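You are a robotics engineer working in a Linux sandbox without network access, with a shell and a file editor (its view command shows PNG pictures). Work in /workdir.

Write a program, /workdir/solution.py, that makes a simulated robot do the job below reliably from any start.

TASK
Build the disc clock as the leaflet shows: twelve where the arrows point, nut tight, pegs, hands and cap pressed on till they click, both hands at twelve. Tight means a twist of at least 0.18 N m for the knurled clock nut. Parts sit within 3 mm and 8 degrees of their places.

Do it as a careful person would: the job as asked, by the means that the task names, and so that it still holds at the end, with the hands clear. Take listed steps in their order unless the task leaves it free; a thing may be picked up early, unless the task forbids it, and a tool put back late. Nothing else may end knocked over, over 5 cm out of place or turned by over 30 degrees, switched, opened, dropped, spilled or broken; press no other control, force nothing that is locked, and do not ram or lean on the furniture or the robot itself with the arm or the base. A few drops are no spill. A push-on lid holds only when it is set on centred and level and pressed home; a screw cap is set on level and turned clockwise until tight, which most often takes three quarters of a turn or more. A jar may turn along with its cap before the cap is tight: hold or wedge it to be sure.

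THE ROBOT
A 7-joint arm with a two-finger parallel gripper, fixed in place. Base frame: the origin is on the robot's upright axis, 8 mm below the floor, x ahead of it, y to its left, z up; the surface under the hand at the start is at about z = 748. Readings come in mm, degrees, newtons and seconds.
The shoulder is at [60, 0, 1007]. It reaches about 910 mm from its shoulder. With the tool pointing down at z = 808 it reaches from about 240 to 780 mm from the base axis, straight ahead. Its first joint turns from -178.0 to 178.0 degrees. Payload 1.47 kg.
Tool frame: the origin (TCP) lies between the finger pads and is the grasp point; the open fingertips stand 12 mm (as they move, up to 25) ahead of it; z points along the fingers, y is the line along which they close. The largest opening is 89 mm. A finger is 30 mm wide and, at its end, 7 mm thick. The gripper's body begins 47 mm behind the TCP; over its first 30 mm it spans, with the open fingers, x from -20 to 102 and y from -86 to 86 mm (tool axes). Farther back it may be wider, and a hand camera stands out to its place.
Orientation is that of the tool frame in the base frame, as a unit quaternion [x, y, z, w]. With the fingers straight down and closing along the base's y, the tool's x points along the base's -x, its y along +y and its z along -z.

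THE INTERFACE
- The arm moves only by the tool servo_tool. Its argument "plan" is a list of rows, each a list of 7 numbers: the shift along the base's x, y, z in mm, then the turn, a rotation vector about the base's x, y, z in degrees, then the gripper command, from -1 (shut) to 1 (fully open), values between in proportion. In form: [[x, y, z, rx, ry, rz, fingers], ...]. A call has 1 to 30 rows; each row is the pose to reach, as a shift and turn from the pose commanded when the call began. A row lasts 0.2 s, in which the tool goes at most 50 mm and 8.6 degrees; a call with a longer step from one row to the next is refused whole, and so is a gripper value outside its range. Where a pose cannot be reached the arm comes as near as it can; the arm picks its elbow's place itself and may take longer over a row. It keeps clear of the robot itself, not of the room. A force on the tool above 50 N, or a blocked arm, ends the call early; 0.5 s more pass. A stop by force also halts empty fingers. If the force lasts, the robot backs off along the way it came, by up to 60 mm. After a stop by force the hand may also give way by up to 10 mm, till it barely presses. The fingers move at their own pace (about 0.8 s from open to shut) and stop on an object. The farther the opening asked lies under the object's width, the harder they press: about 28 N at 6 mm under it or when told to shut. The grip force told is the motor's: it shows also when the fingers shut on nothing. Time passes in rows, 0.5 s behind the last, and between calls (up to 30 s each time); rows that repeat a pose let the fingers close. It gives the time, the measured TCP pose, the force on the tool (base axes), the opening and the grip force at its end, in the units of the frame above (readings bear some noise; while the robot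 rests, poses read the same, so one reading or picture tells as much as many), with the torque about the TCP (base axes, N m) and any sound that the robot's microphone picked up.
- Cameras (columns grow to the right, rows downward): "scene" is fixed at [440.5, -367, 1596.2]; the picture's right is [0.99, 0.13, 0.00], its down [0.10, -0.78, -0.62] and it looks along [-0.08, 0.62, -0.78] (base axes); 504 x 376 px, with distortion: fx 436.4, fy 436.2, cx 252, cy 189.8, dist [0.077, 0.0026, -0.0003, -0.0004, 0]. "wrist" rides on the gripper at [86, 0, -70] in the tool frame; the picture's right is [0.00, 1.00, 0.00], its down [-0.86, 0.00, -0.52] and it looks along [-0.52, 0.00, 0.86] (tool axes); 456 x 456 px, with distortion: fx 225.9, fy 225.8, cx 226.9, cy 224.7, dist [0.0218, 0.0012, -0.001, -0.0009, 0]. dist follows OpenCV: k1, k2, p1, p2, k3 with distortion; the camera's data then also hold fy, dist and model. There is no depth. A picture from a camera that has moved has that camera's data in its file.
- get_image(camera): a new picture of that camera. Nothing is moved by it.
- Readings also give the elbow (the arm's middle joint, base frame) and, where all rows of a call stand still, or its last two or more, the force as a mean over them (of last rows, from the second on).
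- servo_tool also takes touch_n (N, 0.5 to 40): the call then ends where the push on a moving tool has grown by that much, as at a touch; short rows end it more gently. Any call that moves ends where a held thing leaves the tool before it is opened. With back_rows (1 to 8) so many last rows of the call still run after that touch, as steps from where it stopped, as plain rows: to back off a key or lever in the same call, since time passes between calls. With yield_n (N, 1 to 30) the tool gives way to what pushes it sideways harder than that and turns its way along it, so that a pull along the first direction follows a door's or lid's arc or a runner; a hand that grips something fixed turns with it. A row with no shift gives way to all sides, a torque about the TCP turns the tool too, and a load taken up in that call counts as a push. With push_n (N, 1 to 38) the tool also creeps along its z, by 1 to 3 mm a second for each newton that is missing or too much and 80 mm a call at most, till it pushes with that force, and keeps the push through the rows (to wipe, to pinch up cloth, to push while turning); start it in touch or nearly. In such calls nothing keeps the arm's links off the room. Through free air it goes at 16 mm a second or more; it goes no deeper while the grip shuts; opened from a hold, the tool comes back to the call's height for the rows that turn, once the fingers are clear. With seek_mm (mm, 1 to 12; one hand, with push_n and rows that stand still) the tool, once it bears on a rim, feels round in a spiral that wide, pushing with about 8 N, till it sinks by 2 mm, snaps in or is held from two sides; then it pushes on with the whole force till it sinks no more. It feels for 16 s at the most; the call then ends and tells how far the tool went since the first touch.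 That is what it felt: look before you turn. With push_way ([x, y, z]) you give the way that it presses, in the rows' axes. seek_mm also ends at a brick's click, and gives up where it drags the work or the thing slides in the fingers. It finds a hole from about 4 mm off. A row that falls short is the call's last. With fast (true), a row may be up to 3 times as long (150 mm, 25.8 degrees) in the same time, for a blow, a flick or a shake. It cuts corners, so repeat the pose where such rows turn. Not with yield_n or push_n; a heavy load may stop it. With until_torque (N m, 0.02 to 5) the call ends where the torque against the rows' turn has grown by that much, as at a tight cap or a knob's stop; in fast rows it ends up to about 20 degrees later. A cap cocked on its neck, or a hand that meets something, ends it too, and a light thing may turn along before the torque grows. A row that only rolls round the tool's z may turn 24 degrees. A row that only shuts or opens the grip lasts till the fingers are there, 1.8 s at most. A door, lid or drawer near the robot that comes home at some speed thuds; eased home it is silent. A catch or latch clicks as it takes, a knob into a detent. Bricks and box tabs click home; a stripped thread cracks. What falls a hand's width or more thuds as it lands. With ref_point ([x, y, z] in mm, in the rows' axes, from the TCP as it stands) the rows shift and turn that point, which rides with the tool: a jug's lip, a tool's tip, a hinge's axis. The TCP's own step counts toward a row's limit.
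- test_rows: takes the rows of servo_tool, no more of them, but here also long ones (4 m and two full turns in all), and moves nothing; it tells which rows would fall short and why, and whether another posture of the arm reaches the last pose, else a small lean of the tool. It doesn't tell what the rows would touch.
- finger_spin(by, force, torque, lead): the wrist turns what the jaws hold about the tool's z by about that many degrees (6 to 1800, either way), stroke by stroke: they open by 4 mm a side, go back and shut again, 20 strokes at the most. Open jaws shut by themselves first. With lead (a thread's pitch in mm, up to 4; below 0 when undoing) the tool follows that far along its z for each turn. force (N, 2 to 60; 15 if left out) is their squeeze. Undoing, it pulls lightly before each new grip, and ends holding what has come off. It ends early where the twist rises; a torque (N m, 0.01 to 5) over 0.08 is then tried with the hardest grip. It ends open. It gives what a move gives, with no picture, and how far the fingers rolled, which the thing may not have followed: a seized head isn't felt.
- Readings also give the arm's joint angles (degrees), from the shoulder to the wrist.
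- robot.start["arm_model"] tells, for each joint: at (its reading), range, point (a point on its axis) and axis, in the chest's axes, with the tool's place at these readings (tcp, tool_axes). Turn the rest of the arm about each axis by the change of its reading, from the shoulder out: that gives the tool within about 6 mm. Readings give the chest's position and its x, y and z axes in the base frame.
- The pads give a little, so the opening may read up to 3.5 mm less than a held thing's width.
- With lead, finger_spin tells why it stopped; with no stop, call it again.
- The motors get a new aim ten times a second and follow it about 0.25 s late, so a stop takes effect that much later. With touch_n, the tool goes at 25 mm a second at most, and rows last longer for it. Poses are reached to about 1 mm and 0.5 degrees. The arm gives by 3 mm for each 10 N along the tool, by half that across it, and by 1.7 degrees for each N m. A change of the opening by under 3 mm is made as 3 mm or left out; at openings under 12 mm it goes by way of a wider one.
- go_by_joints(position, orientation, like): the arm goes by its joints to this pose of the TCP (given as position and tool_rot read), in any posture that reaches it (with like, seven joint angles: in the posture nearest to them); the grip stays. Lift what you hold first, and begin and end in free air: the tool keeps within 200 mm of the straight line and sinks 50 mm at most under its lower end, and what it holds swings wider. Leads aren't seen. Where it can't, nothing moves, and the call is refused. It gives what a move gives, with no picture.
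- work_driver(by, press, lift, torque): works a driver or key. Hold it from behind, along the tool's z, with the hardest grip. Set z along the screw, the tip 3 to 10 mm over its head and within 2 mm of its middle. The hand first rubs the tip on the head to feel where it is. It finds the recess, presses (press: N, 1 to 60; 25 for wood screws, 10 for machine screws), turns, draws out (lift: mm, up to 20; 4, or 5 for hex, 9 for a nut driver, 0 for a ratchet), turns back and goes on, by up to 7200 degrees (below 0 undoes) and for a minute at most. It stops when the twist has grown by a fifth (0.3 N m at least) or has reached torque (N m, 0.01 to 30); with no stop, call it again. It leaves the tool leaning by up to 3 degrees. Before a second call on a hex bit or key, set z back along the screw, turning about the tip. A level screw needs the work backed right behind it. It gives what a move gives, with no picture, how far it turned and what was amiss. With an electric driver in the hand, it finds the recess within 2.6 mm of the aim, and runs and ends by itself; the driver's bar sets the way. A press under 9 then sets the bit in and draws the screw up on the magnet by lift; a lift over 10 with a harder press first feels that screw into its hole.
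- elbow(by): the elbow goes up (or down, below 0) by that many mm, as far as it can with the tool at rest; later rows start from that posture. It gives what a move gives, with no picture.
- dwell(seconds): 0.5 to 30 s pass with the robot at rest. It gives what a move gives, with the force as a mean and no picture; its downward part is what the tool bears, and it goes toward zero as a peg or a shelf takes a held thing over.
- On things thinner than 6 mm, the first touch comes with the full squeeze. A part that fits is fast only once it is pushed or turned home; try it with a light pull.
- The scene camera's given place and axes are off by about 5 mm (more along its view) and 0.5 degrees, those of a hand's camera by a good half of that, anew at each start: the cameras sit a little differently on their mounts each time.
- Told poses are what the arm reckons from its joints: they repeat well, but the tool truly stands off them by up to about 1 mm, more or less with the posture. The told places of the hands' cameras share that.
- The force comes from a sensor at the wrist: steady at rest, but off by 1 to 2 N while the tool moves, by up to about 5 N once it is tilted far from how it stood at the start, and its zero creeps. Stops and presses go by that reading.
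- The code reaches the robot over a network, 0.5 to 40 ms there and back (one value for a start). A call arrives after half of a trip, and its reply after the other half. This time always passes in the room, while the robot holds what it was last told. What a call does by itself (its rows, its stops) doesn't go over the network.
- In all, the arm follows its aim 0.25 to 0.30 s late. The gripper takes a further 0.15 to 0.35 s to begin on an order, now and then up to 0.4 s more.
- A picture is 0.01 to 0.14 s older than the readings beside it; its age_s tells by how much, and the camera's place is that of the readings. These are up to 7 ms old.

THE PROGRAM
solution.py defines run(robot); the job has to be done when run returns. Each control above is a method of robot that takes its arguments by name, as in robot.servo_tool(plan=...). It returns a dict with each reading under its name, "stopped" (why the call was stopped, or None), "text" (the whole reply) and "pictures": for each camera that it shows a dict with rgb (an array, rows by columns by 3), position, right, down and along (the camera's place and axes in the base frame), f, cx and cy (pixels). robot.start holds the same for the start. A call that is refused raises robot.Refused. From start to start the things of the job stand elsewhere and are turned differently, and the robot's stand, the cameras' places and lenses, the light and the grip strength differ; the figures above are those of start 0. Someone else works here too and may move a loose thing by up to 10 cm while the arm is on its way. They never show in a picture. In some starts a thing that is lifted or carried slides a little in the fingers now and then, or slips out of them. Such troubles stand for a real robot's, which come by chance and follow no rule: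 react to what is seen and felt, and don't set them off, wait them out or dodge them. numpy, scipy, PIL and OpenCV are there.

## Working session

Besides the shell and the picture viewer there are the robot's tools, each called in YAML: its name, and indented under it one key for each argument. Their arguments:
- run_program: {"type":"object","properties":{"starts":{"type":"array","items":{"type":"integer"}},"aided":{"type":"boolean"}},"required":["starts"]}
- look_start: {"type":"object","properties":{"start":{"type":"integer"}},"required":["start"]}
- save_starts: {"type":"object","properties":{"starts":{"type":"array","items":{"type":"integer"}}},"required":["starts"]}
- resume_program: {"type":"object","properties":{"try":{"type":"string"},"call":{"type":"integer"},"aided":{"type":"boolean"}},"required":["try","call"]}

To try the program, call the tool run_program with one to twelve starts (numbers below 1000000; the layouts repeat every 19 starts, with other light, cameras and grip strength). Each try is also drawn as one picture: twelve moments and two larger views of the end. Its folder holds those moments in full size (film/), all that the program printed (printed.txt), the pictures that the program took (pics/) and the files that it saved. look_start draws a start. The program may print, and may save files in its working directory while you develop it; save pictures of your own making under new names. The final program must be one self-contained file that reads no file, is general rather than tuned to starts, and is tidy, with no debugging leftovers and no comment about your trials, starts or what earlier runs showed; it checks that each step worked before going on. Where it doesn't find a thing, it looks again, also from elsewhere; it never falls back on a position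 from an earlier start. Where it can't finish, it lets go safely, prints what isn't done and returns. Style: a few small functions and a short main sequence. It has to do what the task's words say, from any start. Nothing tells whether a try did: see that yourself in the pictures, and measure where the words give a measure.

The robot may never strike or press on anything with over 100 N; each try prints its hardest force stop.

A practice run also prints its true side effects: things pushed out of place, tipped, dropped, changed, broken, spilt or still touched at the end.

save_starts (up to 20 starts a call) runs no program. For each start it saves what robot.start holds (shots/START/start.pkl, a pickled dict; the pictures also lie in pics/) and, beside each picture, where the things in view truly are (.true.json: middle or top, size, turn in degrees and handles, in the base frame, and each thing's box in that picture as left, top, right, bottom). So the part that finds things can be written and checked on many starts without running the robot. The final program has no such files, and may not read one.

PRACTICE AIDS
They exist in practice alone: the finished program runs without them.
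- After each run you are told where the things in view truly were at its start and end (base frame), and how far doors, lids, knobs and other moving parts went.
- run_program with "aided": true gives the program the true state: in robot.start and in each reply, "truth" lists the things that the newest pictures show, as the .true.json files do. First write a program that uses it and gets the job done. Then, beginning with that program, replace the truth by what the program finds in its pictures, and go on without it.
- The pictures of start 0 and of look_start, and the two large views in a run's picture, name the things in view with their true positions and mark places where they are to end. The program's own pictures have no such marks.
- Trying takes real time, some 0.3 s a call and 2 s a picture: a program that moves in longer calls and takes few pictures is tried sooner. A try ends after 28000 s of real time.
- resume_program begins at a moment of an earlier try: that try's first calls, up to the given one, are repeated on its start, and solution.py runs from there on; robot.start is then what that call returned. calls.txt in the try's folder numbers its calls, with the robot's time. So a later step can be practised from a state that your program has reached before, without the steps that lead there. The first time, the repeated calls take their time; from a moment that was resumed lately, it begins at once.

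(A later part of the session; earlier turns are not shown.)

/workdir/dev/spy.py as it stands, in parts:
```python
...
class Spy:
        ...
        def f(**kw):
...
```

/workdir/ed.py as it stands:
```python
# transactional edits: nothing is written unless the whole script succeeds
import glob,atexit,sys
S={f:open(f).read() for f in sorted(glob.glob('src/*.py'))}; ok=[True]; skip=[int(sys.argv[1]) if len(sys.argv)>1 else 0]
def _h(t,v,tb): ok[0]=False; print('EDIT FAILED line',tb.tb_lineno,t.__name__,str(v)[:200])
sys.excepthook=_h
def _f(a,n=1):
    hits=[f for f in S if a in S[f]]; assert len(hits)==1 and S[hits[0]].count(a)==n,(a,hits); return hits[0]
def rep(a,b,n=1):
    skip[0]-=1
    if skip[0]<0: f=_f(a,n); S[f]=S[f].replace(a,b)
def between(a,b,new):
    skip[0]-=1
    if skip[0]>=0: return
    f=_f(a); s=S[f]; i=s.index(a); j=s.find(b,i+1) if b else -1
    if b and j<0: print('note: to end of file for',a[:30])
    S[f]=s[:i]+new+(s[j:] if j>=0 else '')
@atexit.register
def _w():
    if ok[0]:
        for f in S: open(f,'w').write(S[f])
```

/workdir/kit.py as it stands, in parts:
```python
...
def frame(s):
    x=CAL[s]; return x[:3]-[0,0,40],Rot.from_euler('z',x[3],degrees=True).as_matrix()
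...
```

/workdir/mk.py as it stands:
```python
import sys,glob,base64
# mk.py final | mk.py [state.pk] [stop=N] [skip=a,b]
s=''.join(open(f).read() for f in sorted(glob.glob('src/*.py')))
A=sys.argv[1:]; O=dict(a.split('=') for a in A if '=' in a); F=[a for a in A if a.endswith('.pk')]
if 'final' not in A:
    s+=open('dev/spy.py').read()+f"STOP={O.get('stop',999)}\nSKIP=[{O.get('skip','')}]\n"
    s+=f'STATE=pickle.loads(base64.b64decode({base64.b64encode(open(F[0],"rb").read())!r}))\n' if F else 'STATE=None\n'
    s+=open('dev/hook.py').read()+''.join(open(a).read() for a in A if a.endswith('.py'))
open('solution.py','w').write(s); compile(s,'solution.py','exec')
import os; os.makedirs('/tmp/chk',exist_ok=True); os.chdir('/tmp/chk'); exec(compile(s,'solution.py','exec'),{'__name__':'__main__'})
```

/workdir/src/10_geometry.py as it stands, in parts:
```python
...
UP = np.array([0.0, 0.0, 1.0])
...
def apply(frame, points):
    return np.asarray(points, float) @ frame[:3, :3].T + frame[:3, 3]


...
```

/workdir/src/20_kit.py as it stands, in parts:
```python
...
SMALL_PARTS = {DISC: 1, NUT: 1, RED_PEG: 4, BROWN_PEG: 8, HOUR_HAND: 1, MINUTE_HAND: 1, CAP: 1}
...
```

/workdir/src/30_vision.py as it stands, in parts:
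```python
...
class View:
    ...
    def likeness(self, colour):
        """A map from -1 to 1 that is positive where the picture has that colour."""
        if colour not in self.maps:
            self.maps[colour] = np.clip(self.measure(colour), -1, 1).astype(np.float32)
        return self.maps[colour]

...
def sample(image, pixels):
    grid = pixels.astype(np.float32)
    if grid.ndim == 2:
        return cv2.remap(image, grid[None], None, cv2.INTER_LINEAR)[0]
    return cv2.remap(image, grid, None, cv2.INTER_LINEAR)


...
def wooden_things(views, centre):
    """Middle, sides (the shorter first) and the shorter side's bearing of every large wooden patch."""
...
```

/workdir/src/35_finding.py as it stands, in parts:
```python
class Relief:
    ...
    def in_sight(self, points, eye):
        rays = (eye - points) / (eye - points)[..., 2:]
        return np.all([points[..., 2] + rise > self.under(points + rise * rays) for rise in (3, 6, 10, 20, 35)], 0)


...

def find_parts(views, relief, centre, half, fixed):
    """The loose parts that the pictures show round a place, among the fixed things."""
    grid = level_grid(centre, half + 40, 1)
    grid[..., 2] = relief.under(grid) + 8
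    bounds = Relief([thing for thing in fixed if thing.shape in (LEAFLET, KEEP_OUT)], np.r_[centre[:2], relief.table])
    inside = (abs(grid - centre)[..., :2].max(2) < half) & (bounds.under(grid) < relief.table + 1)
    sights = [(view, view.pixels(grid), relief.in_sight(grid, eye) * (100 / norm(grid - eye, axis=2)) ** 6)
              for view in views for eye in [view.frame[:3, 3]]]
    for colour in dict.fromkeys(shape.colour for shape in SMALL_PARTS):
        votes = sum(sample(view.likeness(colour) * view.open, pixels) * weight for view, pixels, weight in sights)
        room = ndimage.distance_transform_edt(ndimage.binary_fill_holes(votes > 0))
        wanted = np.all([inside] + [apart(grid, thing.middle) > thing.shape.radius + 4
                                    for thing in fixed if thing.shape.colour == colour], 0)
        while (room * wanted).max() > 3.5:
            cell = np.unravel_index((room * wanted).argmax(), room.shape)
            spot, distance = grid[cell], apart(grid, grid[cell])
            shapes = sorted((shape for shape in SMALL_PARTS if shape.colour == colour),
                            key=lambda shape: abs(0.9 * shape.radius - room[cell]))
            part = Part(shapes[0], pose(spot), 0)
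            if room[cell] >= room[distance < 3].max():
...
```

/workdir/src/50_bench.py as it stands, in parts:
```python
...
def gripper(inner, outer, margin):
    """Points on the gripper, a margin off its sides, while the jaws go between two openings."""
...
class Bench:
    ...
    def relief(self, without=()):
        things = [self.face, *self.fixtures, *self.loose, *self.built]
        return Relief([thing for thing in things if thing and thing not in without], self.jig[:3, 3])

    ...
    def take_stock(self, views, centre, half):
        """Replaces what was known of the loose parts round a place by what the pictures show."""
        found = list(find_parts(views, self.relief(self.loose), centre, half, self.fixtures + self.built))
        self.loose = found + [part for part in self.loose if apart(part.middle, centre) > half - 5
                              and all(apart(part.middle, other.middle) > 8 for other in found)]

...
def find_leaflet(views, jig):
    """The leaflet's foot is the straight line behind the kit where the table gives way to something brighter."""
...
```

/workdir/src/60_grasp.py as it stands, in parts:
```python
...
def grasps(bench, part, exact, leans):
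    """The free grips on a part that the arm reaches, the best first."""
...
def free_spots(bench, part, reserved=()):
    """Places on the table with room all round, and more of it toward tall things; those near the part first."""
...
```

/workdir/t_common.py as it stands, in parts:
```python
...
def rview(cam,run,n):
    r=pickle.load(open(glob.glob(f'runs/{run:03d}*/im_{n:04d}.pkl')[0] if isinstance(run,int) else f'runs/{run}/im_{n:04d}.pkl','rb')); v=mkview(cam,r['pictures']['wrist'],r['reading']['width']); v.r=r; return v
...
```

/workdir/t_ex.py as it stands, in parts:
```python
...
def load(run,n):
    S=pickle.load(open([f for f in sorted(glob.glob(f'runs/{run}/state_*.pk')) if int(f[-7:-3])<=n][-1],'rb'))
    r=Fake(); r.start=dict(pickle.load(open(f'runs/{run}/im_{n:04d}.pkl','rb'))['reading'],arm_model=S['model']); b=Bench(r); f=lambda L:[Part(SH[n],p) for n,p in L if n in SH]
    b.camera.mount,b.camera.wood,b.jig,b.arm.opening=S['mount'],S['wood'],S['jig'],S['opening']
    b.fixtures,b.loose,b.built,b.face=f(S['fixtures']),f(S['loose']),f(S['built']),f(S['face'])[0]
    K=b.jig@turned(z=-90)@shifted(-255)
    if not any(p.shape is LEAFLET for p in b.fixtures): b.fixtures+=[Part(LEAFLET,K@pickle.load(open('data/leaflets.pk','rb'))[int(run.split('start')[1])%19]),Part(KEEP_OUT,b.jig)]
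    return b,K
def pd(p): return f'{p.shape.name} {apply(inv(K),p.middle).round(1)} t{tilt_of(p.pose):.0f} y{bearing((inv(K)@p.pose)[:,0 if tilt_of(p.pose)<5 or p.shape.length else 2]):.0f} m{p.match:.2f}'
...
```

```bash
cd /workdir && grep -h '=== mount_face' runs/057*/log.txt runs/046*/log.txt | awk '{printf "%s/%s ",$7,$9}'; echo; cat > t_mem.py <<'E'
exec(open('t_ex.py').read())
import tracemalloc,resource
run='057_start121'; N=sorted(int(f[-8:-4]) for f in glob.glob(f'runs/{run}/im_*.pkl')); st=sorted(int(f[-7:-3]) for f in glob.glob(f'runs/{run}/state_*.pk'))[1]
b,K=load(run,[n for n in N if n>st][0]); vs=[rview(b.camera,run,n) for n in N if n<=st]
print('base rss',resource.getrusage(0).ru_maxrss>>10,len(vs)); tracemalloc.start()
def m(name,f):
    tracemalloc.reset_peak(); t=time.time(); r=f(); print(name,'peak',tracemalloc.get_traced_memory()[1]>>20,'now',tracemalloc.get_traced_memory()[0]>>20,'rss',resource.getrusage(0).ru_maxrss>>10,'%.1fs'%(time.time()-t)); return r
print([(a[:2].round(),s.round()) for a,s,*_ in m('wood',lambda:list(wooden_things(vs[:3],b.jig[:3,3]+12*UP)))][:4])
m('leaflet',lambda:find_leaflet(vs[:3]+vs[12:16],b.jig))
c=apply(b.jig,[-20,-190,0]); m('scan',lambda:b.take_stock(vs[-6:],c,380)); print(sorted(pd(p) for p in b.loose))
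m('wide',lambda:b.take_stock(vs[-18:],c,520)); b.take_stock(vs[-6:],c,380)
m('spots',lambda:free_spots(b,b.loose[0]))
m('grasps',lambda:[next(grasps(b,p,False,(0,)),0) for p in b.loose]); print(gripper.cache_info(),gripper(20,32,4).shape)
E
python t_mem.py; sed -n 1,60p dev/spy.py | cut -c1-200
```

```text
14/85 14/87 15/89 14/81 14/87 14/82 14/85 15/84 14/69 15/89 11/75 11/69 11/68 14/81 11/76 11/75 11/69 11/64 11/59 11/78 11/75 
base rss 234 22
wood peak 72 now 2 rss 305 0.2s
[(array([822.,  -9.]), array([142., 199.])), (array([531., 135.]), array([152., 197.])), (array([412., 312.]), array([ 88., 105.])), (array([806., -31.]), array([110., 195.]))]
leaflet peak 4 now 2 rss 305 0.3s
scan peak 229 now 35 rss 469 32.0s
['brown peg [ 322.1 -128.     6.2] t90 y-89 m0.84', 'brown peg [ 480.3 -164.4    6.9] t90 y-114 m0.78', 'brown peg [ 525.5 -124.6   17.6] t0 y55 m0.88', 'brown peg [425.3 -74.5  17.6] t0 y46 m0.80', 'brown peg [475.2 -74.6  17.7] t0 y44 m0.78', 'brown peg [525.4 -74.4  18. ] t0 y82 m0.89', 'brown peg [645.1  44.3   6.6] t90 y134 m0.78', 'brown peg [668.5 -70.9   7.1] t90 y127 m0.86', 'cap [493.2  98.3   9.2] t0 y180 m0.82', 'centre disc [426.8 117.4  17. ] t0 y40 m0.72', 'hour hand [526.   59.5  18.1] t19 y91 m0.71', 'minute hand [572.5  59.7  18.7] t23 y90 m0.75', 'nut [435.1  54.1  17.8] t0 y33 m0.83', 'red peg [432.1   9.4  12. ] t0 y-106 m0.91', 'red peg [475.3 -24.6  17.6] t0 y40 m0.96', 'red peg [542.1  16.4  12.5] t0 y-37 m0.92', 'red peg [588.9  27.2  10.8] t146 y92 m0.85']
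wide peak 768 now 102 rss 1014 80.2s
spots peak 136 now 102 rss 1014 0.2s
grasps peak 130 now 107 rss 1015 4.2s
CacheInfo(hits=1056, misses=36, maxsize=None, currsize=36) (6044, 3)
import sys, pickle, time, base64, traceback
np.set_printoptions(suppress=True,linewidth=200,precision=1)
LOG=open('log.txt','w')
def log(*a): print(*a,file=LOG,flush=True)
class Spy:
    SKIP=('time','position','tool_rot','wrist_','width','gripper_force','joint','elbow','chest','truth','mean force')
    def __init__(s,robot): s.r=robot; s.start=robot.start; s.Refused=robot.Refused; s.n=0; s.K=np.eye(4); s.last=robot.start; s.truth=None
    def __getattr__(s,name):
        def f(**kw):
            s.n+=1
            a={k:(len(v) if k=='plan' else np.round(v,1).tolist() if k in('push_way','like') else v) for k,v in kw.items() if k not in('position','orientation')}
            try: r=getattr(s.r,name)(**kw)
            except s.Refused as e: log(f'#{s.n}',name,a,'REFUSED',e); raise
            s.truth=r.get('truth')
            if name=='get_image':
                r['reading']={k:v for k,v in s.last.items() if k not in('pictures','truth')}; pickle.dump(r,open(f'im_{s.n:04d}.pkl','wb')); log(f'#{s.n} image')
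            elif 'position' in r:
                s.last=r
                log(f'#{s.n}',name[:5],a or '',f"t{r['time']:.0f}",apply(s.K,r['position']),'F',s.K[:3,:3]@r['wrist_force'],'w',r['width'],'q',np.round(r['joint angles']).astype(int)[[2,4,6]],s.near(r
            else: log(f'#{s.n}',name,r['text'])
            return r
        return f
    def near(s,r):
        if not r.get('truth'): return ''
        T=pose(r['position'],Rotation.from_quat(r['tool_rot']).as_rotvec(degrees=True)); tip=apply(T,[0,0,22])
        t=min(r['truth'],key=lambda t:norm(t['centre']-tip)-(15 if 'hand' in t['name'] else 0))
        if norm(t['centre']-tip)>70: return ''
        return f"<{t['name'][6:11]} {apply(s.K,t['centre'])} in{apply(inv(T),t['centre'])} tilt {t['tilt']}/{180-tilt_of(T):.0f}>"
```

```bash
cd /workdir && cat > /tmp/e1.py <<'E'
from ed import *
rep('''def find_parts(views''','''def coloured(views, relief, grid, colours):
    """For each colour, where on the grid the pictures show it; the nearest count most."""
    votes = np.zeros((len(colours), *grid.shape[:2]))
    for view in views:
        eye, pixels = view.frame[:3, 3], view.pixels(grid)
        weight = relief.in_sight(grid, eye) * (100 / norm(grid - eye, axis=2)) ** 6
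        votes += weight * [sample(view.likeness(colour) * view.open, pixels) for colour in colours]
    return votes > 0


def find_parts(views''')
between('''    sights = [(view, view.pixels(grid)''','''        wanted = np.all''','''    colours = list(dict.fromkeys(shape.colour for shape in SMALL_PARTS))
    masks = np.hstack([coloured(views, relief, strip, colours) for strip in np.array_split(grid, half // 40)])
    for colour, mask in zip(colours, masks):
        room = ndimage.distance_transform_edt(ndimage.binary_fill_holes(mask))
''')
rep('(abs(grid - centre)[..., :2].max(2) < half) & (bounds','np.pad(np.ones(np.subtract(grid.shape[:2], 80), bool), 40) & (bounds')
E
PYTHONPATH=. python /tmp/e1.py; python t_mem.py
```

```text
base rss 233 22
wood peak 72 now 2 rss 305 0.2s
[(array([822.,  -9.]), array([142., 199.])), (array([531., 135.]), array([152., 197.])), (array([412., 312.]), array([ 88., 105.])), (array([806., -31.]), array([110., 195.]))]
leaflet peak 4 now 2 rss 305 0.3s
scan peak 130 now 35 rss 366 24.8s
['brown peg [ 322.1 -128.     6.2] t90 y-89 m0.84', 'brown peg [ 480.3 -164.4    6.9] t90 y-114 m0.78', 'brown peg [ 525.5 -124.6   17.6] t0 y55 m0.88', 'brown peg [425.3 -74.5  17.6] t0 y46 m0.80', 'brown peg [475.2 -74.6  17.7] t0 y44 m0.78', 'brown peg [525.4 -74.4  18. ] t0 y82 m0.89', 'brown peg [645.1  44.3   6.6] t90 y134 m0.78', 'brown peg [668.5 -70.9   7.1] t90 y127 m0.86', 'cap [493.2  98.3   9.2] t0 y180 m0.82', 'centre disc [426.8 117.4  17. ] t0 y40 m0.72', 'hour hand [526.   59.5  18.1] t19 y91 m0.71', 'minute hand [572.5  59.7  18.7] t23 y90 m0.75', 'nut [435.1  54.1  17.8] t0 y33 m0.83', 'red peg [432.1   9.4  12. ] t0 y-106 m0.91', 'red peg [475.3 -24.6  17.6] t0 y40 m0.96', 'red peg [542.1  16.4  12.5] t0 y-37 m0.92', 'red peg [588.9  27.2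  10.8] t146 y92 m0.85']
wide peak 246 now 102 rss 493 78.0s
spots peak 136 now 102 rss 493 0.2s
grasps peak 130 now 107 rss 493 4.2s
CacheInfo(hits=1056, misses=36, maxsize=None, currsize=36) (6044, 3)
```

```bash
cd /workdir; python mk.py && echo built
```

```text
built
```

run_program:
  starts: [169,170,171,172,173,174,175]

```text
start 169: the program ran to its end; ended at 1761 s after 1053 calls; force stops 0; side effects: none; picture: runs/059_start169/film.png
truly, at the start (base frame, mm): clock face middle [458.0, 173.0, 775.0], turned -91.0 degrees; brown centre disc middle [561.0, -266.0, 759.0], turned -94.0 degrees; small brown peg middle [266.0, -241.0, 749.0], turned -157.0 degrees; small brown peg middle [285.0, -376.0, 749.0], turned 68.0 degrees; small brown peg middle [324.0, -350.0, 757.0], turned -91.0 degrees; small brown peg middle [292.0, -461.0, 749.0], turned 122.0 degrees; small brown peg middle [376.0, -251.0, 757.0], turned -91.0 degrees; small brown peg middle [375.0, -301.0, 757.0], turned -91.0 degrees; small brown peg middle [374.0, -351.0, 757.0], turned -91.0 degrees; small brown peg middle [327.0, -497.0, 749.0], turned -174.0 degrees; large red peg middle [426.0, -251.0, 757.0], turned -91.0 degrees; large red peg middle [425.0, -301.0, 757.0], turned -91.0 degrees; large red peg middle [458.0, -364.0, 752.0], turned 74.0 degrees; large red peg middle [371.0, -455.0, 752.0], turned -12.0 degrees; knurled clock nut middle [505.0, -263.0, 760.0], turned -91.0 degrees; short blue hour hand middle [534.0, -365.0, 755.0], turned -92.0 degrees
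truly, at the end (base frame, mm): clock face middle [453.0, -82.0, 780.0], turned -92.0 degrees; brown centre disc middle [453.0, -82.0, 791.0], turned -77.0 degrees; small brown peg middle [523.0, -126.0, 791.0], turned 42.0 degrees; small brown peg middle [301.0, -558.0, 750.0], turned 159.0 degrees; small brown peg middle [409.0, -152.0, 792.0], turned -69.0 degrees; small brown peg middle [498.0, -12.0, 791.0], turned -46.0 degrees; small brown peg middle [527.0, -43.0, 791.0], turned 62.0 degrees; large red peg middle [536.0, -85.0, 792.0], turned -72.0 degrees; large red peg middle [457.0, 1.0, 791.0], turned 50.0 degrees; knurled clock nut middle [453.0, -82.0, 798.0], turned -81.0 degrees; top knob middle [320.0, -585.0, 754.0], turned -91.0 degrees; orange sleeve middle [319.0, -655.0, 764.0], turned -91.0 degrees; long sleeve middle [318.0, -720.0, 769.0], turned -91.0 degrees; large tier middle [469.0, -667.0, 757.0], turned -91.0 degrees; stand base middle [460.0, -912.0, 850.0], turned -91.0 degrees
Stopped, as the brown peg is not where it was. Not mounted: brown peg, hour hand, minute hand, cap.

start 170: the program ran to its end; ended at 2145 s after 1278 calls; force stops 0; side effects: none; picture: runs/059_start170/film.png
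truly, at the start (base frame, mm): clock face middle [138.0, 526.0, 772.0], turned -42.0 degrees; brown centre disc middle [539.0, 322.0, 756.0], turned -44.0 degrees; small brown peg middle [302.0, 221.0, 746.0], turned -87.0 degrees; small brown peg middle [380.0, 83.0, 746.0], turned 65.0 degrees; small brown peg middle [416.0, 35.0, 746.0], turned 111.0 degrees; small brown peg middle [464.0, 0.0, 746.0], turned -101.0 degrees; small brown peg middle [345.0, 204.0, 746.0], turned -2.0 degrees; small brown peg middle [444.0, 155.0, 754.0], turned -42.0 degrees; small brown peg middle [482.0, 122.0, 754.0], turned -42.0 degrees; small brown peg middle [519.0, 89.0, 754.0], turned -42.0 degrees; large red peg middle [429.0, 273.0, 749.0], turned -149.0 degrees; large red peg middle [522.0, 203.0, 749.0], turned -60.0 degrees; large red peg middle [558.0, 164.0, 748.0], turned -48.0 degrees; large red peg middle [594.0, 145.0, 749.0], turned 139.0 degrees; knurled clock nut middle [500.0, 278.0, 757.0], turned -42.0 degrees; short blue hour hand middle [592.0, 230.0, 752.0], turned -49.0 degrees
truly, at the end (base frame, mm): clock face middle [329.0, 356.0, 777.0], turned -43.0 degrees; brown centre disc middle [329.0, 356.0, 788.0], turned 8.0 degrees; small brown peg middle [410.0, 338.0, 788.0], turned -77.0 degrees; small brown peg middle [348.0, 437.0, 788.0], turned -51.0 degrees; small brown peg middle [354.0, 277.0, 788.0], turned -73.0 degrees; small brown peg middle [305.0, 435.0, 788.0], turned -71.0 degrees; small brown peg middle [409.0, 381.0, 788.0], turned -64.0 degrees; small brown peg middle [311.0, 275.0, 788.0], turned -12.0 degrees; small brown peg middle [250.0, 331.0, 788.0], turned 2.0 degrees; small brown peg middle [248.0, 374.0, 787.0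], turned 4.0 degrees; large red peg middle [386.0, 417.0, 788.0], turned 134.0 degrees; large red peg middle [268.0, 412.0, 788.0], turned -42.0 degrees; large red peg middle [390.0, 300.0, 789.0], turned 20.0 degrees; large red peg middle [273.0, 295.0, 788.0], turned -27.0 degrees; knurled clock nut middle [329.0, 356.0, 795.0], turned -34.0 degrees; short blue hour hand middle [343.0, 371.0, 804.0], turned -43.0 degrees

start 171: the program ran to its end; ended at 1802 s after 1072 calls; force stops 2, the hardest at 50 N; side effects: none; picture: runs/059_start171/film.png
truly, at the start (base frame, mm): clock face middle [201.0, 506.0, 772.0], turned -47.0 degrees; brown centre disc middle [584.0, 269.0, 756.0], turned -47.0 degrees; small brown peg middle [289.0, 213.0, 746.0], turned -179.0 degrees; small brown peg middle [408.0, 55.0, 746.0], turned -122.0 degrees; small brown peg middle [469.0, 38.0, 754.0], turned -47.0 degrees; small brown peg middle [662.0, -16.0, 746.0], turned -26.0 degrees; small brown peg middle [378.0, 131.0, 746.0], turned 135.0 degrees; small brown peg middle [471.0, 109.0, 754.0], turned -47.0 degrees; small brown peg middle [506.0, 72.0, 754.0], turned -47.0 degrees; small brown peg middle [659.0, 44.0, 746.0], turned 107.0 degrees; large red peg middle [474.0, 179.0, 754.0], turned -47.0 degrees; large red peg middle [549.0, 160.0, 749.0], turned -48.0 degrees; large red peg middle [542.0, 107.0, 754.0], turned -47.0 degrees; large red peg middle [603.0, 45.0, 748.0], turned -176.0 degrees; knurled clock nut middle [538.0, 226.0, 757.0], turned -47.0 degrees; short blue hour hand middle [619.0, 177.0, 757.0], turned -47.0 degrees
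truly, at the end (base frame, mm): clock face middle [375.0, 320.0, 777.0], turned -47.0 degrees; brown centre disc middle [375.0, 320.0, 788.0], turned -30.0 degrees; small brown peg middle [456.0, 338.0, 788.0], turned -27.0 degrees; small brown peg middle [399.0, 400.0, 787.0], turned -68.0 degrees; small brown peg middle [295.0, 345.0, 788.0], turned 6.0 degrees; small brown peg middle [356.0, 401.0, 788.0], turned -54.0 degrees; small brown peg middle [454.0, 296.0, 788.0], turned -142.0 degrees; small brown peg middle [350.0, 241.0, 787.0], turned -25.0 degrees; small brown peg middle [293.0, 302.0, 788.0], turned -7.0 degrees; small brown peg middle [393.0, 239.0, 788.0], turned -61.0 degrees; large red peg middle [431.0, 259.0, 788.0], turned -43.0 degrees; large red peg middle [436.0, 377.0, 788.0], turned 144.0 degrees; large red peg middle [313.0, 264.0, 788.0], turned -10.0 degrees; large red peg middle [318.0, 381.0, 788.0], turned -75.0 degrees; knurled clock nut middle [375.0, 320.0, 795.0], turned -42.0 degrees; short blue hour hand middle [390.0, 334.0, 804.0], turned -47.0 degrees

start 172: the program ran to its end; ended at 1922 s after 1176 calls; force stops 0; side effects: none; picture: runs/059_start172/film.png
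truly, at the start (base frame, mm): clock face middle [439.0, 311.0, 771.0], turned -83.0 degrees; brown centre disc middle [606.0, -108.0, 755.0], turned -91.0 degrees; small brown peg middle [328.0, -135.0, 745.0], turned -142.0 degrees; small brown peg middle [309.0, -191.0, 745.0], turned -82.0 degrees; small brown peg middle [375.0, -225.0, 753.0], turned -83.0 degrees; small brown peg middle [371.0, -378.0, 745.0], turned -21.0 degrees; small brown peg middle [413.0, -120.0, 753.0], turned -83.0 degrees; small brown peg middle [419.0, -170.0, 753.0], turned -83.0 degrees; small brown peg middle [425.0, -219.0, 753.0], turned -83.0 degrees; small brown peg middle [424.0, -345.0, 745.0], turned 20.0 degrees; large red peg middle [463.0, -114.0, 753.0], turned -83.0 degrees; large red peg middle [469.0, -164.0, 753.0], turned -83.0 degrees; large red peg middle [474.0, -214.0, 753.0], turned -83.0 degrees; large red peg middle [516.0, -350.0, 748.0], turned -115.0 degrees; knurled clock nut middle [545.0, -129.0, 754.0], turned -85.0 degrees; short blue hour hand middle [578.0, -203.0, 756.0], turned -83.0 degrees
truly, at the end (base frame, mm): clock face middle [468.0, 57.0, 776.0], turned -84.0 degrees; brown centre disc middle [469.0, 56.0, 787.0], turned -69.0 degrees; small brown peg middle [544.0, 23.0, 787.0], turned 12.0 degrees; small brown peg middle [517.0, -11.0, 787.0], turned 56.0 degrees; small brown peg middle [420.0, 124.0, 787.0], turned -37.0 degrees; small brown peg middle [434.0, -19.0, 787.0], turned 105.0 degrees; small brown peg middle [503.0, 132.0, 787.0], turned -53.0 degrees; small brown peg middle [401.0, 9.0, 787.0], turned -56.0 degrees; small brown peg middle [393.0, 91.0, 787.0], turned -34.0 degrees; small brown peg middle [536.0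, 105.0, 787.0], turned 123.0 degrees; large red peg middle [551.0, 65.0, 787.0], turned -43.0 degrees; large red peg middle [476.0, -26.0, 787.0], turned -74.0 degrees; large red peg middle [386.0, 49.0, 787.0], turned -44.0 degrees; large red peg middle [460.0, 139.0, 787.0], turned 114.0 degrees; knurled clock nut middle [469.0, 57.0, 794.0], turned -140.0 degrees; short blue hour hand middle [489.0, 58.0, 803.0], turned -86.0 degrees

start 173: the program ran to its end; ended at 1737 s after 1053 calls; force stops 0; side effects: none; picture: runs/059_start173/film.png
truly, at the start (base frame, mm): clock face middle [407.0, 263.0, 765.0], turned -88.0 degrees; brown centre disc middle [542.0, -167.0, 750.0], turned -88.0 degrees; small brown peg middle [329.0, -127.0, 739.0], turned 136.0 degrees; small brown peg middle [302.0, -217.0, 747.0], turned -88.0 degrees; small brown peg middle [239.0, -244.0, 740.0], turned 131.0 degrees; small brown peg middle [254.0, -319.0, 740.0], turned -153.0 degrees; small brown peg middle [350.0, -165.0, 747.0], turned -88.0 degrees; small brown peg middle [352.0, -215.0, 747.0], turned -88.0 degrees; small brown peg middle [354.0, -265.0, 747.0], turned -88.0 degrees; small brown peg middle [356.0, -315.0, 747.0], turned -88.0 degrees; large red peg middle [289.0, -24.0, 742.0], turned 40.0 degrees; large red peg middle [402.0, -213.0, 747.0], turned -88.0 degrees; large red peg middle [451.0, -278.0, 742.0], turned 53.0 degrees; large red peg middle [406.0, -313.0, 747.0], turned -88.0 degrees; knurled clock nut middle [476.0, -179.0, 749.0], turned -89.0 degrees; short blue hour hand middle [508.0, -259.0, 750.0], turned -88.0 degrees
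truly, at the end (base frame, mm): clock face middle [417.0, 8.0, 771.0], turned -88.0 degrees; brown centre disc middle [417.0, 8.0, 781.0], turned -77.0 degrees; small brown peg middle [490.0, -31.0, 781.0], turned 73.0 degrees; small brown peg middle [346.0, -36.0, 781.0], turned -51.0 degrees; small brown peg middle [460.0, -63.0, 781.0], turned -103.0 degrees; small brown peg middle [487.0, 52.0, 781.0], turned 118.0 degrees; small brown peg middle [377.0, -65.0, 782.0], turned -65.0 degrees; small brown peg middle [456.0, 81.0, 781.0], turned -42.0 degrees; small brown peg middle [344.0, 47.0, 781.0], turned -29.0 degrees; small brown peg middle [373.0, 79.0, 781.0], turned -27.0 degrees; large red peg middle [500.0, 10.0, 781.0], turned 39.0 degrees; large red peg middle [419.0, -75.0, 781.0], turned -64.0 degrees; large red peg middle [334.0, 5.0, 781.0], turned 56.0 degrees; large red peg middle [414.0, 91.0, 781.0], turned -24.0 degrees; knurled clock nut middle [417.0, 8.0, 788.0], turned -42.0 degrees; short blue hour hand middle [437.0, 10.0, 797.0], turned -84.0 degrees
The minute hand looks out of place.

start 174: the program ran to its end; ended at 1972 s after 1203 calls; force stops 0; side effects: none; picture: runs/059_start174/film.png
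truly, at the start (base frame, mm): clock face middle [295.0, 503.0, 780.0], turned -39.0 degrees; brown centre disc middle [705.0, 317.0, 764.0], turned -39.0 degrees; small brown peg middle [409.0, 254.0, 754.0], turned -95.0 degrees; small brown peg middle [471.0, 139.0, 754.0], turned -162.0 degrees; small brown peg middle [621.0, 73.0, 762.0], turned -39.0 degrees; small brown peg middle [703.0, 17.0, 754.0], turned 28.0 degrees; small brown peg middle [440.0, 218.0, 754.0], turned -124.0 degrees; small brown peg middle [614.0, 143.0, 762.0], turned -39.0 degrees; small brown peg middle [653.0, 111.0, 762.0], turned -39.0 degrees; small brown peg middle [691.0, 79.0, 762.0], turned -39.0 degrees; large red peg middle [634.0, 243.0, 757.0], turned -42.0 degrees; large red peg middle [646.0, 182.0, 762.0], turned -39.0 degrees; large red peg middle [684.0, 150.0, 762.0], turned -39.0 degrees; large red peg middle [723.0, 118.0, 762.0], turned -39.0 degrees; knurled clock nut middle [665.0, 268.0, 765.0], turned -39.0 degrees; short blue hour hand middle [759.0, 237.0, 765.0], turned -45.0 degrees
truly, at the end (base frame, mm): clock face middle [493.0, 340.0, 785.0], turned -40.0 degrees; brown centre disc middle [493.0, 340.0, 796.0], turned -1.0 degrees; small brown peg middle [574.0, 326.0, 795.0], turned 59.0 degrees; small brown peg middle [507.0, 422.0, 795.0], turned -76.0 degrees; small brown peg middle [415.0, 311.0, 795.0], turned 0.0 degrees; small brown peg middle [521.0, 262.0, 795.0], turned -102.0 degrees; small brown peg middle [570.0, 369.0, 795.0], turned -59.0 degrees; small brown peg middle [464.0, 418.0, 795.0], turned -10.0 degrees; small brown peg middle [478.0, 258.0, 795.0], turned -25.0 degrees; small brown peg middle [411.0, 354.0, 795.0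], turned 2.0 degrees; large red peg middle [546.0, 404.0, 796.0], turned 7.0 degrees; large red peg middle [556.0, 287.0, 795.0], turned -20.0 degrees; large red peg middle [439.0, 276.0, 795.0], turned -22.0 degrees; large red peg middle [429.0, 393.0, 795.0], turned -8.0 degrees; knurled clock nut middle [492.0, 340.0, 803.0], turned -21.0 degrees; short blue hour hand middle [505.0, 356.0, 812.0], turned -38.0 degrees

start 175: the program ran to its end; ended at 2053 s after 1246 calls; force stops 0; side effects: none; picture: runs/059_start175/film.png
truly, at the start (base frame, mm): clock face middle [393.0, 254.0, 782.0], turned -89.0 degrees; brown centre disc middle [518.0, -183.0, 766.0], turned -90.0 degrees; small brown peg middle [260.0, -2.0, 756.0], turned -128.0 degrees; small brown peg middle [275.0, -223.0, 764.0], turned -89.0 degrees; small brown peg middle [240.0, -261.0, 756.0], turned 120.0 degrees; small brown peg middle [282.0, -383.0, 756.0], turned -176.0 degrees; small brown peg middle [361.0, -123.0, 756.0], turned -169.0 degrees; small brown peg middle [325.0, -222.0, 764.0], turned -89.0 degrees; small brown peg middle [325.0, -272.0, 764.0], turned -89.0 degrees; small brown peg middle [376.0, -425.0, 756.0], turned -125.0 degrees; large red peg middle [412.0, -110.0, 758.0], turned 108.0 degrees; large red peg middle [375.0, -222.0, 764.0], turned -89.0 degrees; large red peg middle [375.0, -272.0, 764.0], turned -89.0 degrees; large red peg middle [415.0, -405.0, 758.0], turned 24.0 degrees; knurled clock nut middle [451.0, -186.0, 767.0], turned -79.0 degrees; short blue hour hand middle [493.0, -274.0, 767.0], turned -100.0 degrees
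truly, at the end (base frame, mm): clock face middle [396.0, -2.0, 787.0], turned -90.0 degrees; brown centre disc middle [398.0, -2.0, 798.0], turned -111.0 degrees; small brown peg middle [468.0, -43.0, 798.0], turned -53.0 degrees; small brown peg middle [324.0, 40.0, 798.0], turned -32.0 degrees; small brown peg middle [438.0, -74.0, 798.0], turned -141.0 degrees; small brown peg middle [355.0, -74.0, 798.0], turned -102.0 degrees; small brown peg middle [468.0, 40.0, 798.0], turned 115.0 degrees; small brown peg middle [324.0, -43.0, 798.0], turned -49.0 degrees; small brown peg middle [355.0, 70.0, 797.0], turned -31.0 degrees; small brown peg middle [438.0, 70.0, 798.0], turned 114.0 degrees; large red peg middle [396.0, 81.0, 798.0], turned -166.0 degrees; large red peg middle [479.0, -2.0, 798.0], turned -56.0 degrees; large red peg middle [396.0, -85.0, 798.0], turned -59.0 degrees; large red peg middle [313.0, -2.0, 798.0], turned 66.0 degrees; knurled clock nut middle [397.0, -2.0, 805.0], turned -17.0 degrees; short blue hour hand middle [417.0, -2.0, 814.0], turned -89.0 degrees
The minute hand looks out of place.
```

```bash
cd /workdir && ls runs | tail -10 && ./T 059 | sed 's/ [a-z]\{3\}[0-9]*@[0-9]*//g' | cut -c1-400; grep 'fit check_clock' runs/059*/log.txt | cut -c1-220
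```

```text
058_start152
058_start154
058_start155
059_start169
059_start170
059_start171
059_start172
059_start173
059_start174
059_start175
## 059_start169: survey mount_face !brown peg is not where it was#524 !brown peg is not where it was#629 !brown peg is not where it was#649 !brown peg is not where it was#714 !brown peg is not where it was#734 !brown peg is not where it was#806 !brown peg is not where it was#826 !brown peg is not where it was#894 !brown peg cannot be taken where it lies#904 !brown peg cannot be taken where it lies
## 059_start170: survey mount_face !red peg slipped out#298 END call 1278 cpu 96 real 2621 
## 059_start171: survey mount_face END call 1072 cpu 63 real 2331 
## 059_start172: survey mount_face !nut is not where it was#134 !red peg slipped out#393 END call 1176 cpu 72 real 2411 
## 059_start173: survey mount_face END call 1053 cpu 59 real 2325 
## 059_start174: survey mount_face !brown peg slipped out#462 END call 1203 cpu 82 real 2467 
## 059_start175: survey mount_face !minute hand did not stay in line with its seat#1081 !minute hand did not stay in line with its seat#1121 !cap did not click#1217 END call 1246 cpu 68 real 2602 
runs/059_start170/log.txt: fit check_clock red peg [ 2.  -0.7  0.3] [-0.   0.  -0.9] m0.86
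runs/059_start170/log.txt: fit check_clock red peg [ 0.6 -1.1  0.8] [-0. -0.  1.] m0.94
runs/059_start170/log.txt: fit check_clock red peg [ 1.  -0.9  0. ]  m0.93
runs/059_start170/log.txt: fit check_clock red peg [ 0.4 -0.5 -0.1] [-0.  0. -5.] m0.93
runs/059_start170/log.txt: fit check_clock brown peg [ 0.4 -0.5  0.8] [-0.  -0.   1.1] m0.87
runs/059_start170/log.txt: fit check_clock brown peg [-0.4  0.9  0.6] [-0.  -0.   2.1] m0.89
runs/059_start170/log.txt: fit check_clock brown peg [-0.8 -1.2 -0.2] [ 0.  -0.   0.9] m0.91
runs/059_start170/log.txt: fit check_clock brown peg [ 0.9  0.1 -0. ] [-0.   0.   0.6] m0.86
runs/059_start170/log.txt: fit check_clock brown peg [ 0.  -1.1 -0. ] [0.  0.  0.7] m0.89
runs/059_start170/log.txt: fit check_clock brown peg [-0.  -1.1  0.1]  m0.80
runs/059_start170/log.txt: fit check_clock brown peg [-0.7 -0.1  0.3]  m0.93
runs/059_start170/log.txt: fit check_clock brown peg [-0.4  0.6  0.1]  m0.88
runs/059_start170/log.txt: fit check_clock hour hand [ 0.3  0.  -0.1]  m0.26
runs/059_start170/log.txt: fit check_clock minute hand [ 0.1 -1.1  0.1]  m0.61
runs/059_start170/log.txt: fit check_clock cap [-0.6 -0.4 -0.5] [0. 0. 2.] m0.58
runs/059_start171/log.txt: fit check_clock red peg [ 1.7 -0.9  0.1] [ 0.   0.  -0.5] m0.88
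runs/059_start171/log.txt: fit check_clock red peg [-0.1 -2.  -0.3]  m0.91
runs/059_start171/log.txt: fit check_clock red peg [ 0.8 -0.8 -0. ]  m0.93
runs/059_start171/log.txt: fit check_clock red peg [-0.  -1.9  0. ] [-0.   0.  -2.3] m0.94
runs/059_start171/log.txt: fit check_clock brown peg [-0.1 -0.8  0.6] [-0.  -0.   3.2] m0.84
runs/059_start171/log.txt: fit check_clock brown peg [-0.7 -0.   0.7] [-0.  -0.  -1.2] m0.78
runs/059_start171/log.txt: fit check_clock brown peg [-0.6 -1.  -0.2] [-0. -0.  2.] m0.86
runs/059_start171/log.txt: fit check_clock brown peg [-0.1 -0.4 -0.2] [-0.   0.   0.5] m0.81
runs/059_start171/log.txt: fit check_clock brown peg [-0.9 -2.1 -0.2] [-0.  -0.  -1.5] m0.91
runs/059_start171/log.txt: fit check_clock brown peg [-0.9 -1.1 -0.1] [-0.   0.   1.1] m0.82
runs/059_start171/log.txt: fit check_clock brown peg [-0.3 -0.5  0.4] [ 0.  0. -1.] m0.88
runs/059_start171/log.txt: fit check_clock brown peg [-0.1 -0.4  0.4]  m0.82
runs/059_start171/log.txt: fit check_clock hour hand [ 0.2  0.  -0.1] [ 0.  -0.   1.3] m0.19
runs/059_start171/log.txt: fit check_clock minute hand [-0.1 -1.1  0.1] [ 0.  -0.   3.1] m0.64
runs/059_start171/log.txt: fit check_clock cap [-0.6 -0.8  0.6] [0.  0.  5.8] m0.56
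runs/059_start172/log.txt: fit check_clock red peg [ 2.6  0.2 -0.2] [-0.  -0.   2.8] m0.88
runs/059_start172/log.txt: fit check_clock red peg [ 0.8 -1.3 -0.5] [ 0.  -0.   1.5] m0.94
runs/059_start172/log.txt: fit check_clock red peg [ 0.7  0.  -0.4] [0.  0.  1.7] m0.94
runs/059_start172/log.txt: fit check_clock red peg [ 0.5 -0.1 -0.1] [-0.   0.  -1.1] m0.93
runs/059_start172/log.txt: fit check_clock brown peg [ 1.2 -0.2 -0.1] [-0.  -0.  -1.8] m0.85
runs/059_start172/log.txt: fit check_clock brown peg [ 0.2  0.9 -0.2] [-0.  -0.   0.8] m0.85
runs/059_start172/log.txt: fit check_clock brown peg [0.2 0.  0.1] [-0.  -0.  -3.3] m0.89
runs/059_start172/log.txt: fit check_clock brown peg [ 0.7  0.3 -0.6] [ 0.   0.  -0.8] m0.85
runs/059_start172/log.txt: fit check_clock brown peg [ 0.  -0.6  0. ] [-0.  -0.  -1.5] m0.92
runs/059_start172/log.txt: fit check_clock brown peg [ 0.3 -0.2 -0.5] [0. 0. 1.] m0.78
runs/059_start172/log.txt: fit check_clock brown peg [0.3 0.1 0. ] [ 0.   0.  -0.7] m0.92
runs/059_start172/log.txt: fit check_clock brown peg [0.4 0.4 0. ] [ 0.  -0.  -0.5] m0.84
runs/059_start172/log.txt: fit check_clock hour hand [ 0.1  0.8 -0.1] [-0.   0.  -1.1] m0.32
runs/059_start172/log.txt: fit check_clock minute hand [-0.1 -0.1 -0.1]  m0.68
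runs/059_start172/log.txt: fit check_clock cap [-0.5  0.4 -0.8] [0.  0.  1.3] m0.57
runs/059_start173/log.txt: fit check_clock red peg [ 2.2 -0.5  0.3] [ 0.   0.  -1.9] m0.89
runs/059_start173/log.txt: fit check_clock red peg [ 0.4 -2.  -0.5] [-0.   0.   2.3] m0.93
runs/059_start173/log.txt: fit check_clock red peg [ 1.7 -0.9 -0.5]  m0.95
runs/059_start173/log.txt: fit check_clock red peg [-0.1 -1.3 -0.1]  m0.92
runs/059_start173/log.txt: fit check_clock brown peg [ 0.8 -0.8  0.6]  m0.92
runs/059_start173/log.txt: fit check_clock brown peg [ 0.1 -0.4 -0.1]  m0.89
runs/059_start173/log.txt: fit check_clock brown peg [-0.5 -0.9  0.1] [-0.  -0.   1.3] m0.91
runs/059_start173/log.txt: fit check_clock brown peg [ 0.4 -0.2  0.4] [-0.  -0.   1.5] m0.92
runs/059_start173/log.txt: fit check_clock brown peg [-0.3 -0.8 -0.1] [0.  0.  1.3] m0.90
runs/059_start173/log.txt: fit check_clock brown peg [-0.2 -0.8 -0.3]  m0.91
runs/059_start173/log.txt: fit check_clock brown peg [-0.6 -0.3 -0.3]  m0.92
runs/059_start173/log.txt: fit check_clock brown peg [-0.7  0.8 -0.5] [ 0.  -0.  -0.6] m0.88
runs/059_start173/log.txt: fit check_clock hour hand [-0.7  0.3  0.6] [ 0.  -0.   3.1] m0.17
runs/059_start173/log.txt: fit check_clock minute hand [ 0.5 -0.9  0.3] [ 0.  -0.   5.1] m0.63
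runs/059_start173/log.txt: fit check_clock cap [-0.5 -0.1 -0.5] [0.  0.  1.6] m0.64
runs/059_start174/log.txt: fit check_clock red peg [ 2.1 -0.  -0.3] [ 0.   0.  -0.6] m0.90
runs/059_start174/log.txt: fit check_clock red peg [ 0.6 -1.  -0.5]  m0.94
runs/059_start174/log.txt: fit check_clock red peg [ 1.9 -0.3 -0.3] [-0.  -0.  -1.6] m0.95
runs/059_start174/log.txt: fit check_clock red peg [ 0.5 -1.3 -0.2]  m0.93
runs/059_start174/log.txt: fit check_clock brown peg [ 0.4  0.  -0.2] [ 0.  0. -2.] m0.88
runs/059_start174/log.txt: fit check_clock brown peg [ 0.4  0.2 -0.4] [-0.  -0.  -1.7] m0.90
runs/059_start174/log.txt: fit check_clock brown peg [ 0.7  0.1 -0.5] [0.  0.  2.5] m0.92
runs/059_start174/log.txt: fit check_clock brown peg [ 0.7 -0.  -0.3] [ 0.  -0.  -0.5] m0.90
runs/059_start174/log.txt: fit check_clock brown peg [ 0.  -0.9 -0.5] [-0.   0.   2.7] m0.93
runs/059_start174/log.txt: fit check_clock brown peg [ 0.6 -0.1 -0.5] [-0.   0.  -1.3] m0.93
runs/059_start174/log.txt: fit check_clock brown peg [ 0.1  0.  -0.2] [-0.   0.   2.5] m0.91
runs/059_start174/log.txt: fit check_clock brown peg [ 0.3  0.3 -0.2] [0. 0. 3.] m0.90
runs/059_start174/log.txt: fit check_clock hour hand [0.  0.1 0.5] [-0.   0.   1.1] m0.21
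runs/059_start174/log.txt: fit check_clock minute hand [ 0.4 -0.7 -0.1] [ 0.  -0.   1.5] m0.67
runs/059_start174/log.txt: fit check_clock cap [-0.4 -0.  -1.2] [ 0.   0.  -2.2] m0.61
runs/059_start175/log.txt: fit check_clock red peg [1.9 0.1 0.3] [ 0.  -0.   2.4] m0.90
runs/059_start175/log.txt: fit check_clock red peg [ 0.4 -0.7 -0. ] [0.  0.  1.7] m0.95
runs/059_start175/log.txt: fit check_clock red peg [ 1.6  0.1 -0.1]  m0.95
runs/059_start175/log.txt: fit check_clock red peg [0.3 0.6 0. ]  m0.93
runs/059_start175/log.txt: fit check_clock brown peg [ 0.9 -0.1  0.4] [-0.  -0.  -0.6] m0.93
runs/059_start175/log.txt: fit check_clock brown peg [-0.   0.9  0.3] [-0.  -0.  -0.7] m0.92
runs/059_start175/log.txt: fit check_clock brown peg [1.2 0.7 0.1] [-0. -0.  2.] m0.94
runs/059_start175/log.txt: fit check_clock brown peg [0.7 0.8 0. ]  m0.91
runs/059_start175/log.txt: fit check_clock brown peg [-0.1 -0.5 -0.1] [-0.   0.   2.6] m0.96
runs/059_start175/log.txt: fit check_clock brown peg [ 0.6  0.3 -0.2] [ 0.   0.  -0.9] m0.89
runs/059_start175/log.txt: fit check_clock brown peg [-0.3  0.5  0.1]  m0.91
runs/059_start175/log.txt: fit check_clock brown peg [-0.1  1.1 -0.1]  m0.90
runs/059_start175/log.txt: fit check_clock hour hand [-0.1  1.1  0.4]  m0.18
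runs/059_start175/log.txt: fit check_clock minute hand [-0.3 -0.   0.4] [-0.  -0.   4.1] m0.64
runs/059_start175/log.txt: fit check_clock cap [-0.7 -0.7 -0.2] [ 0.  -0.   3.4] m0.57
```

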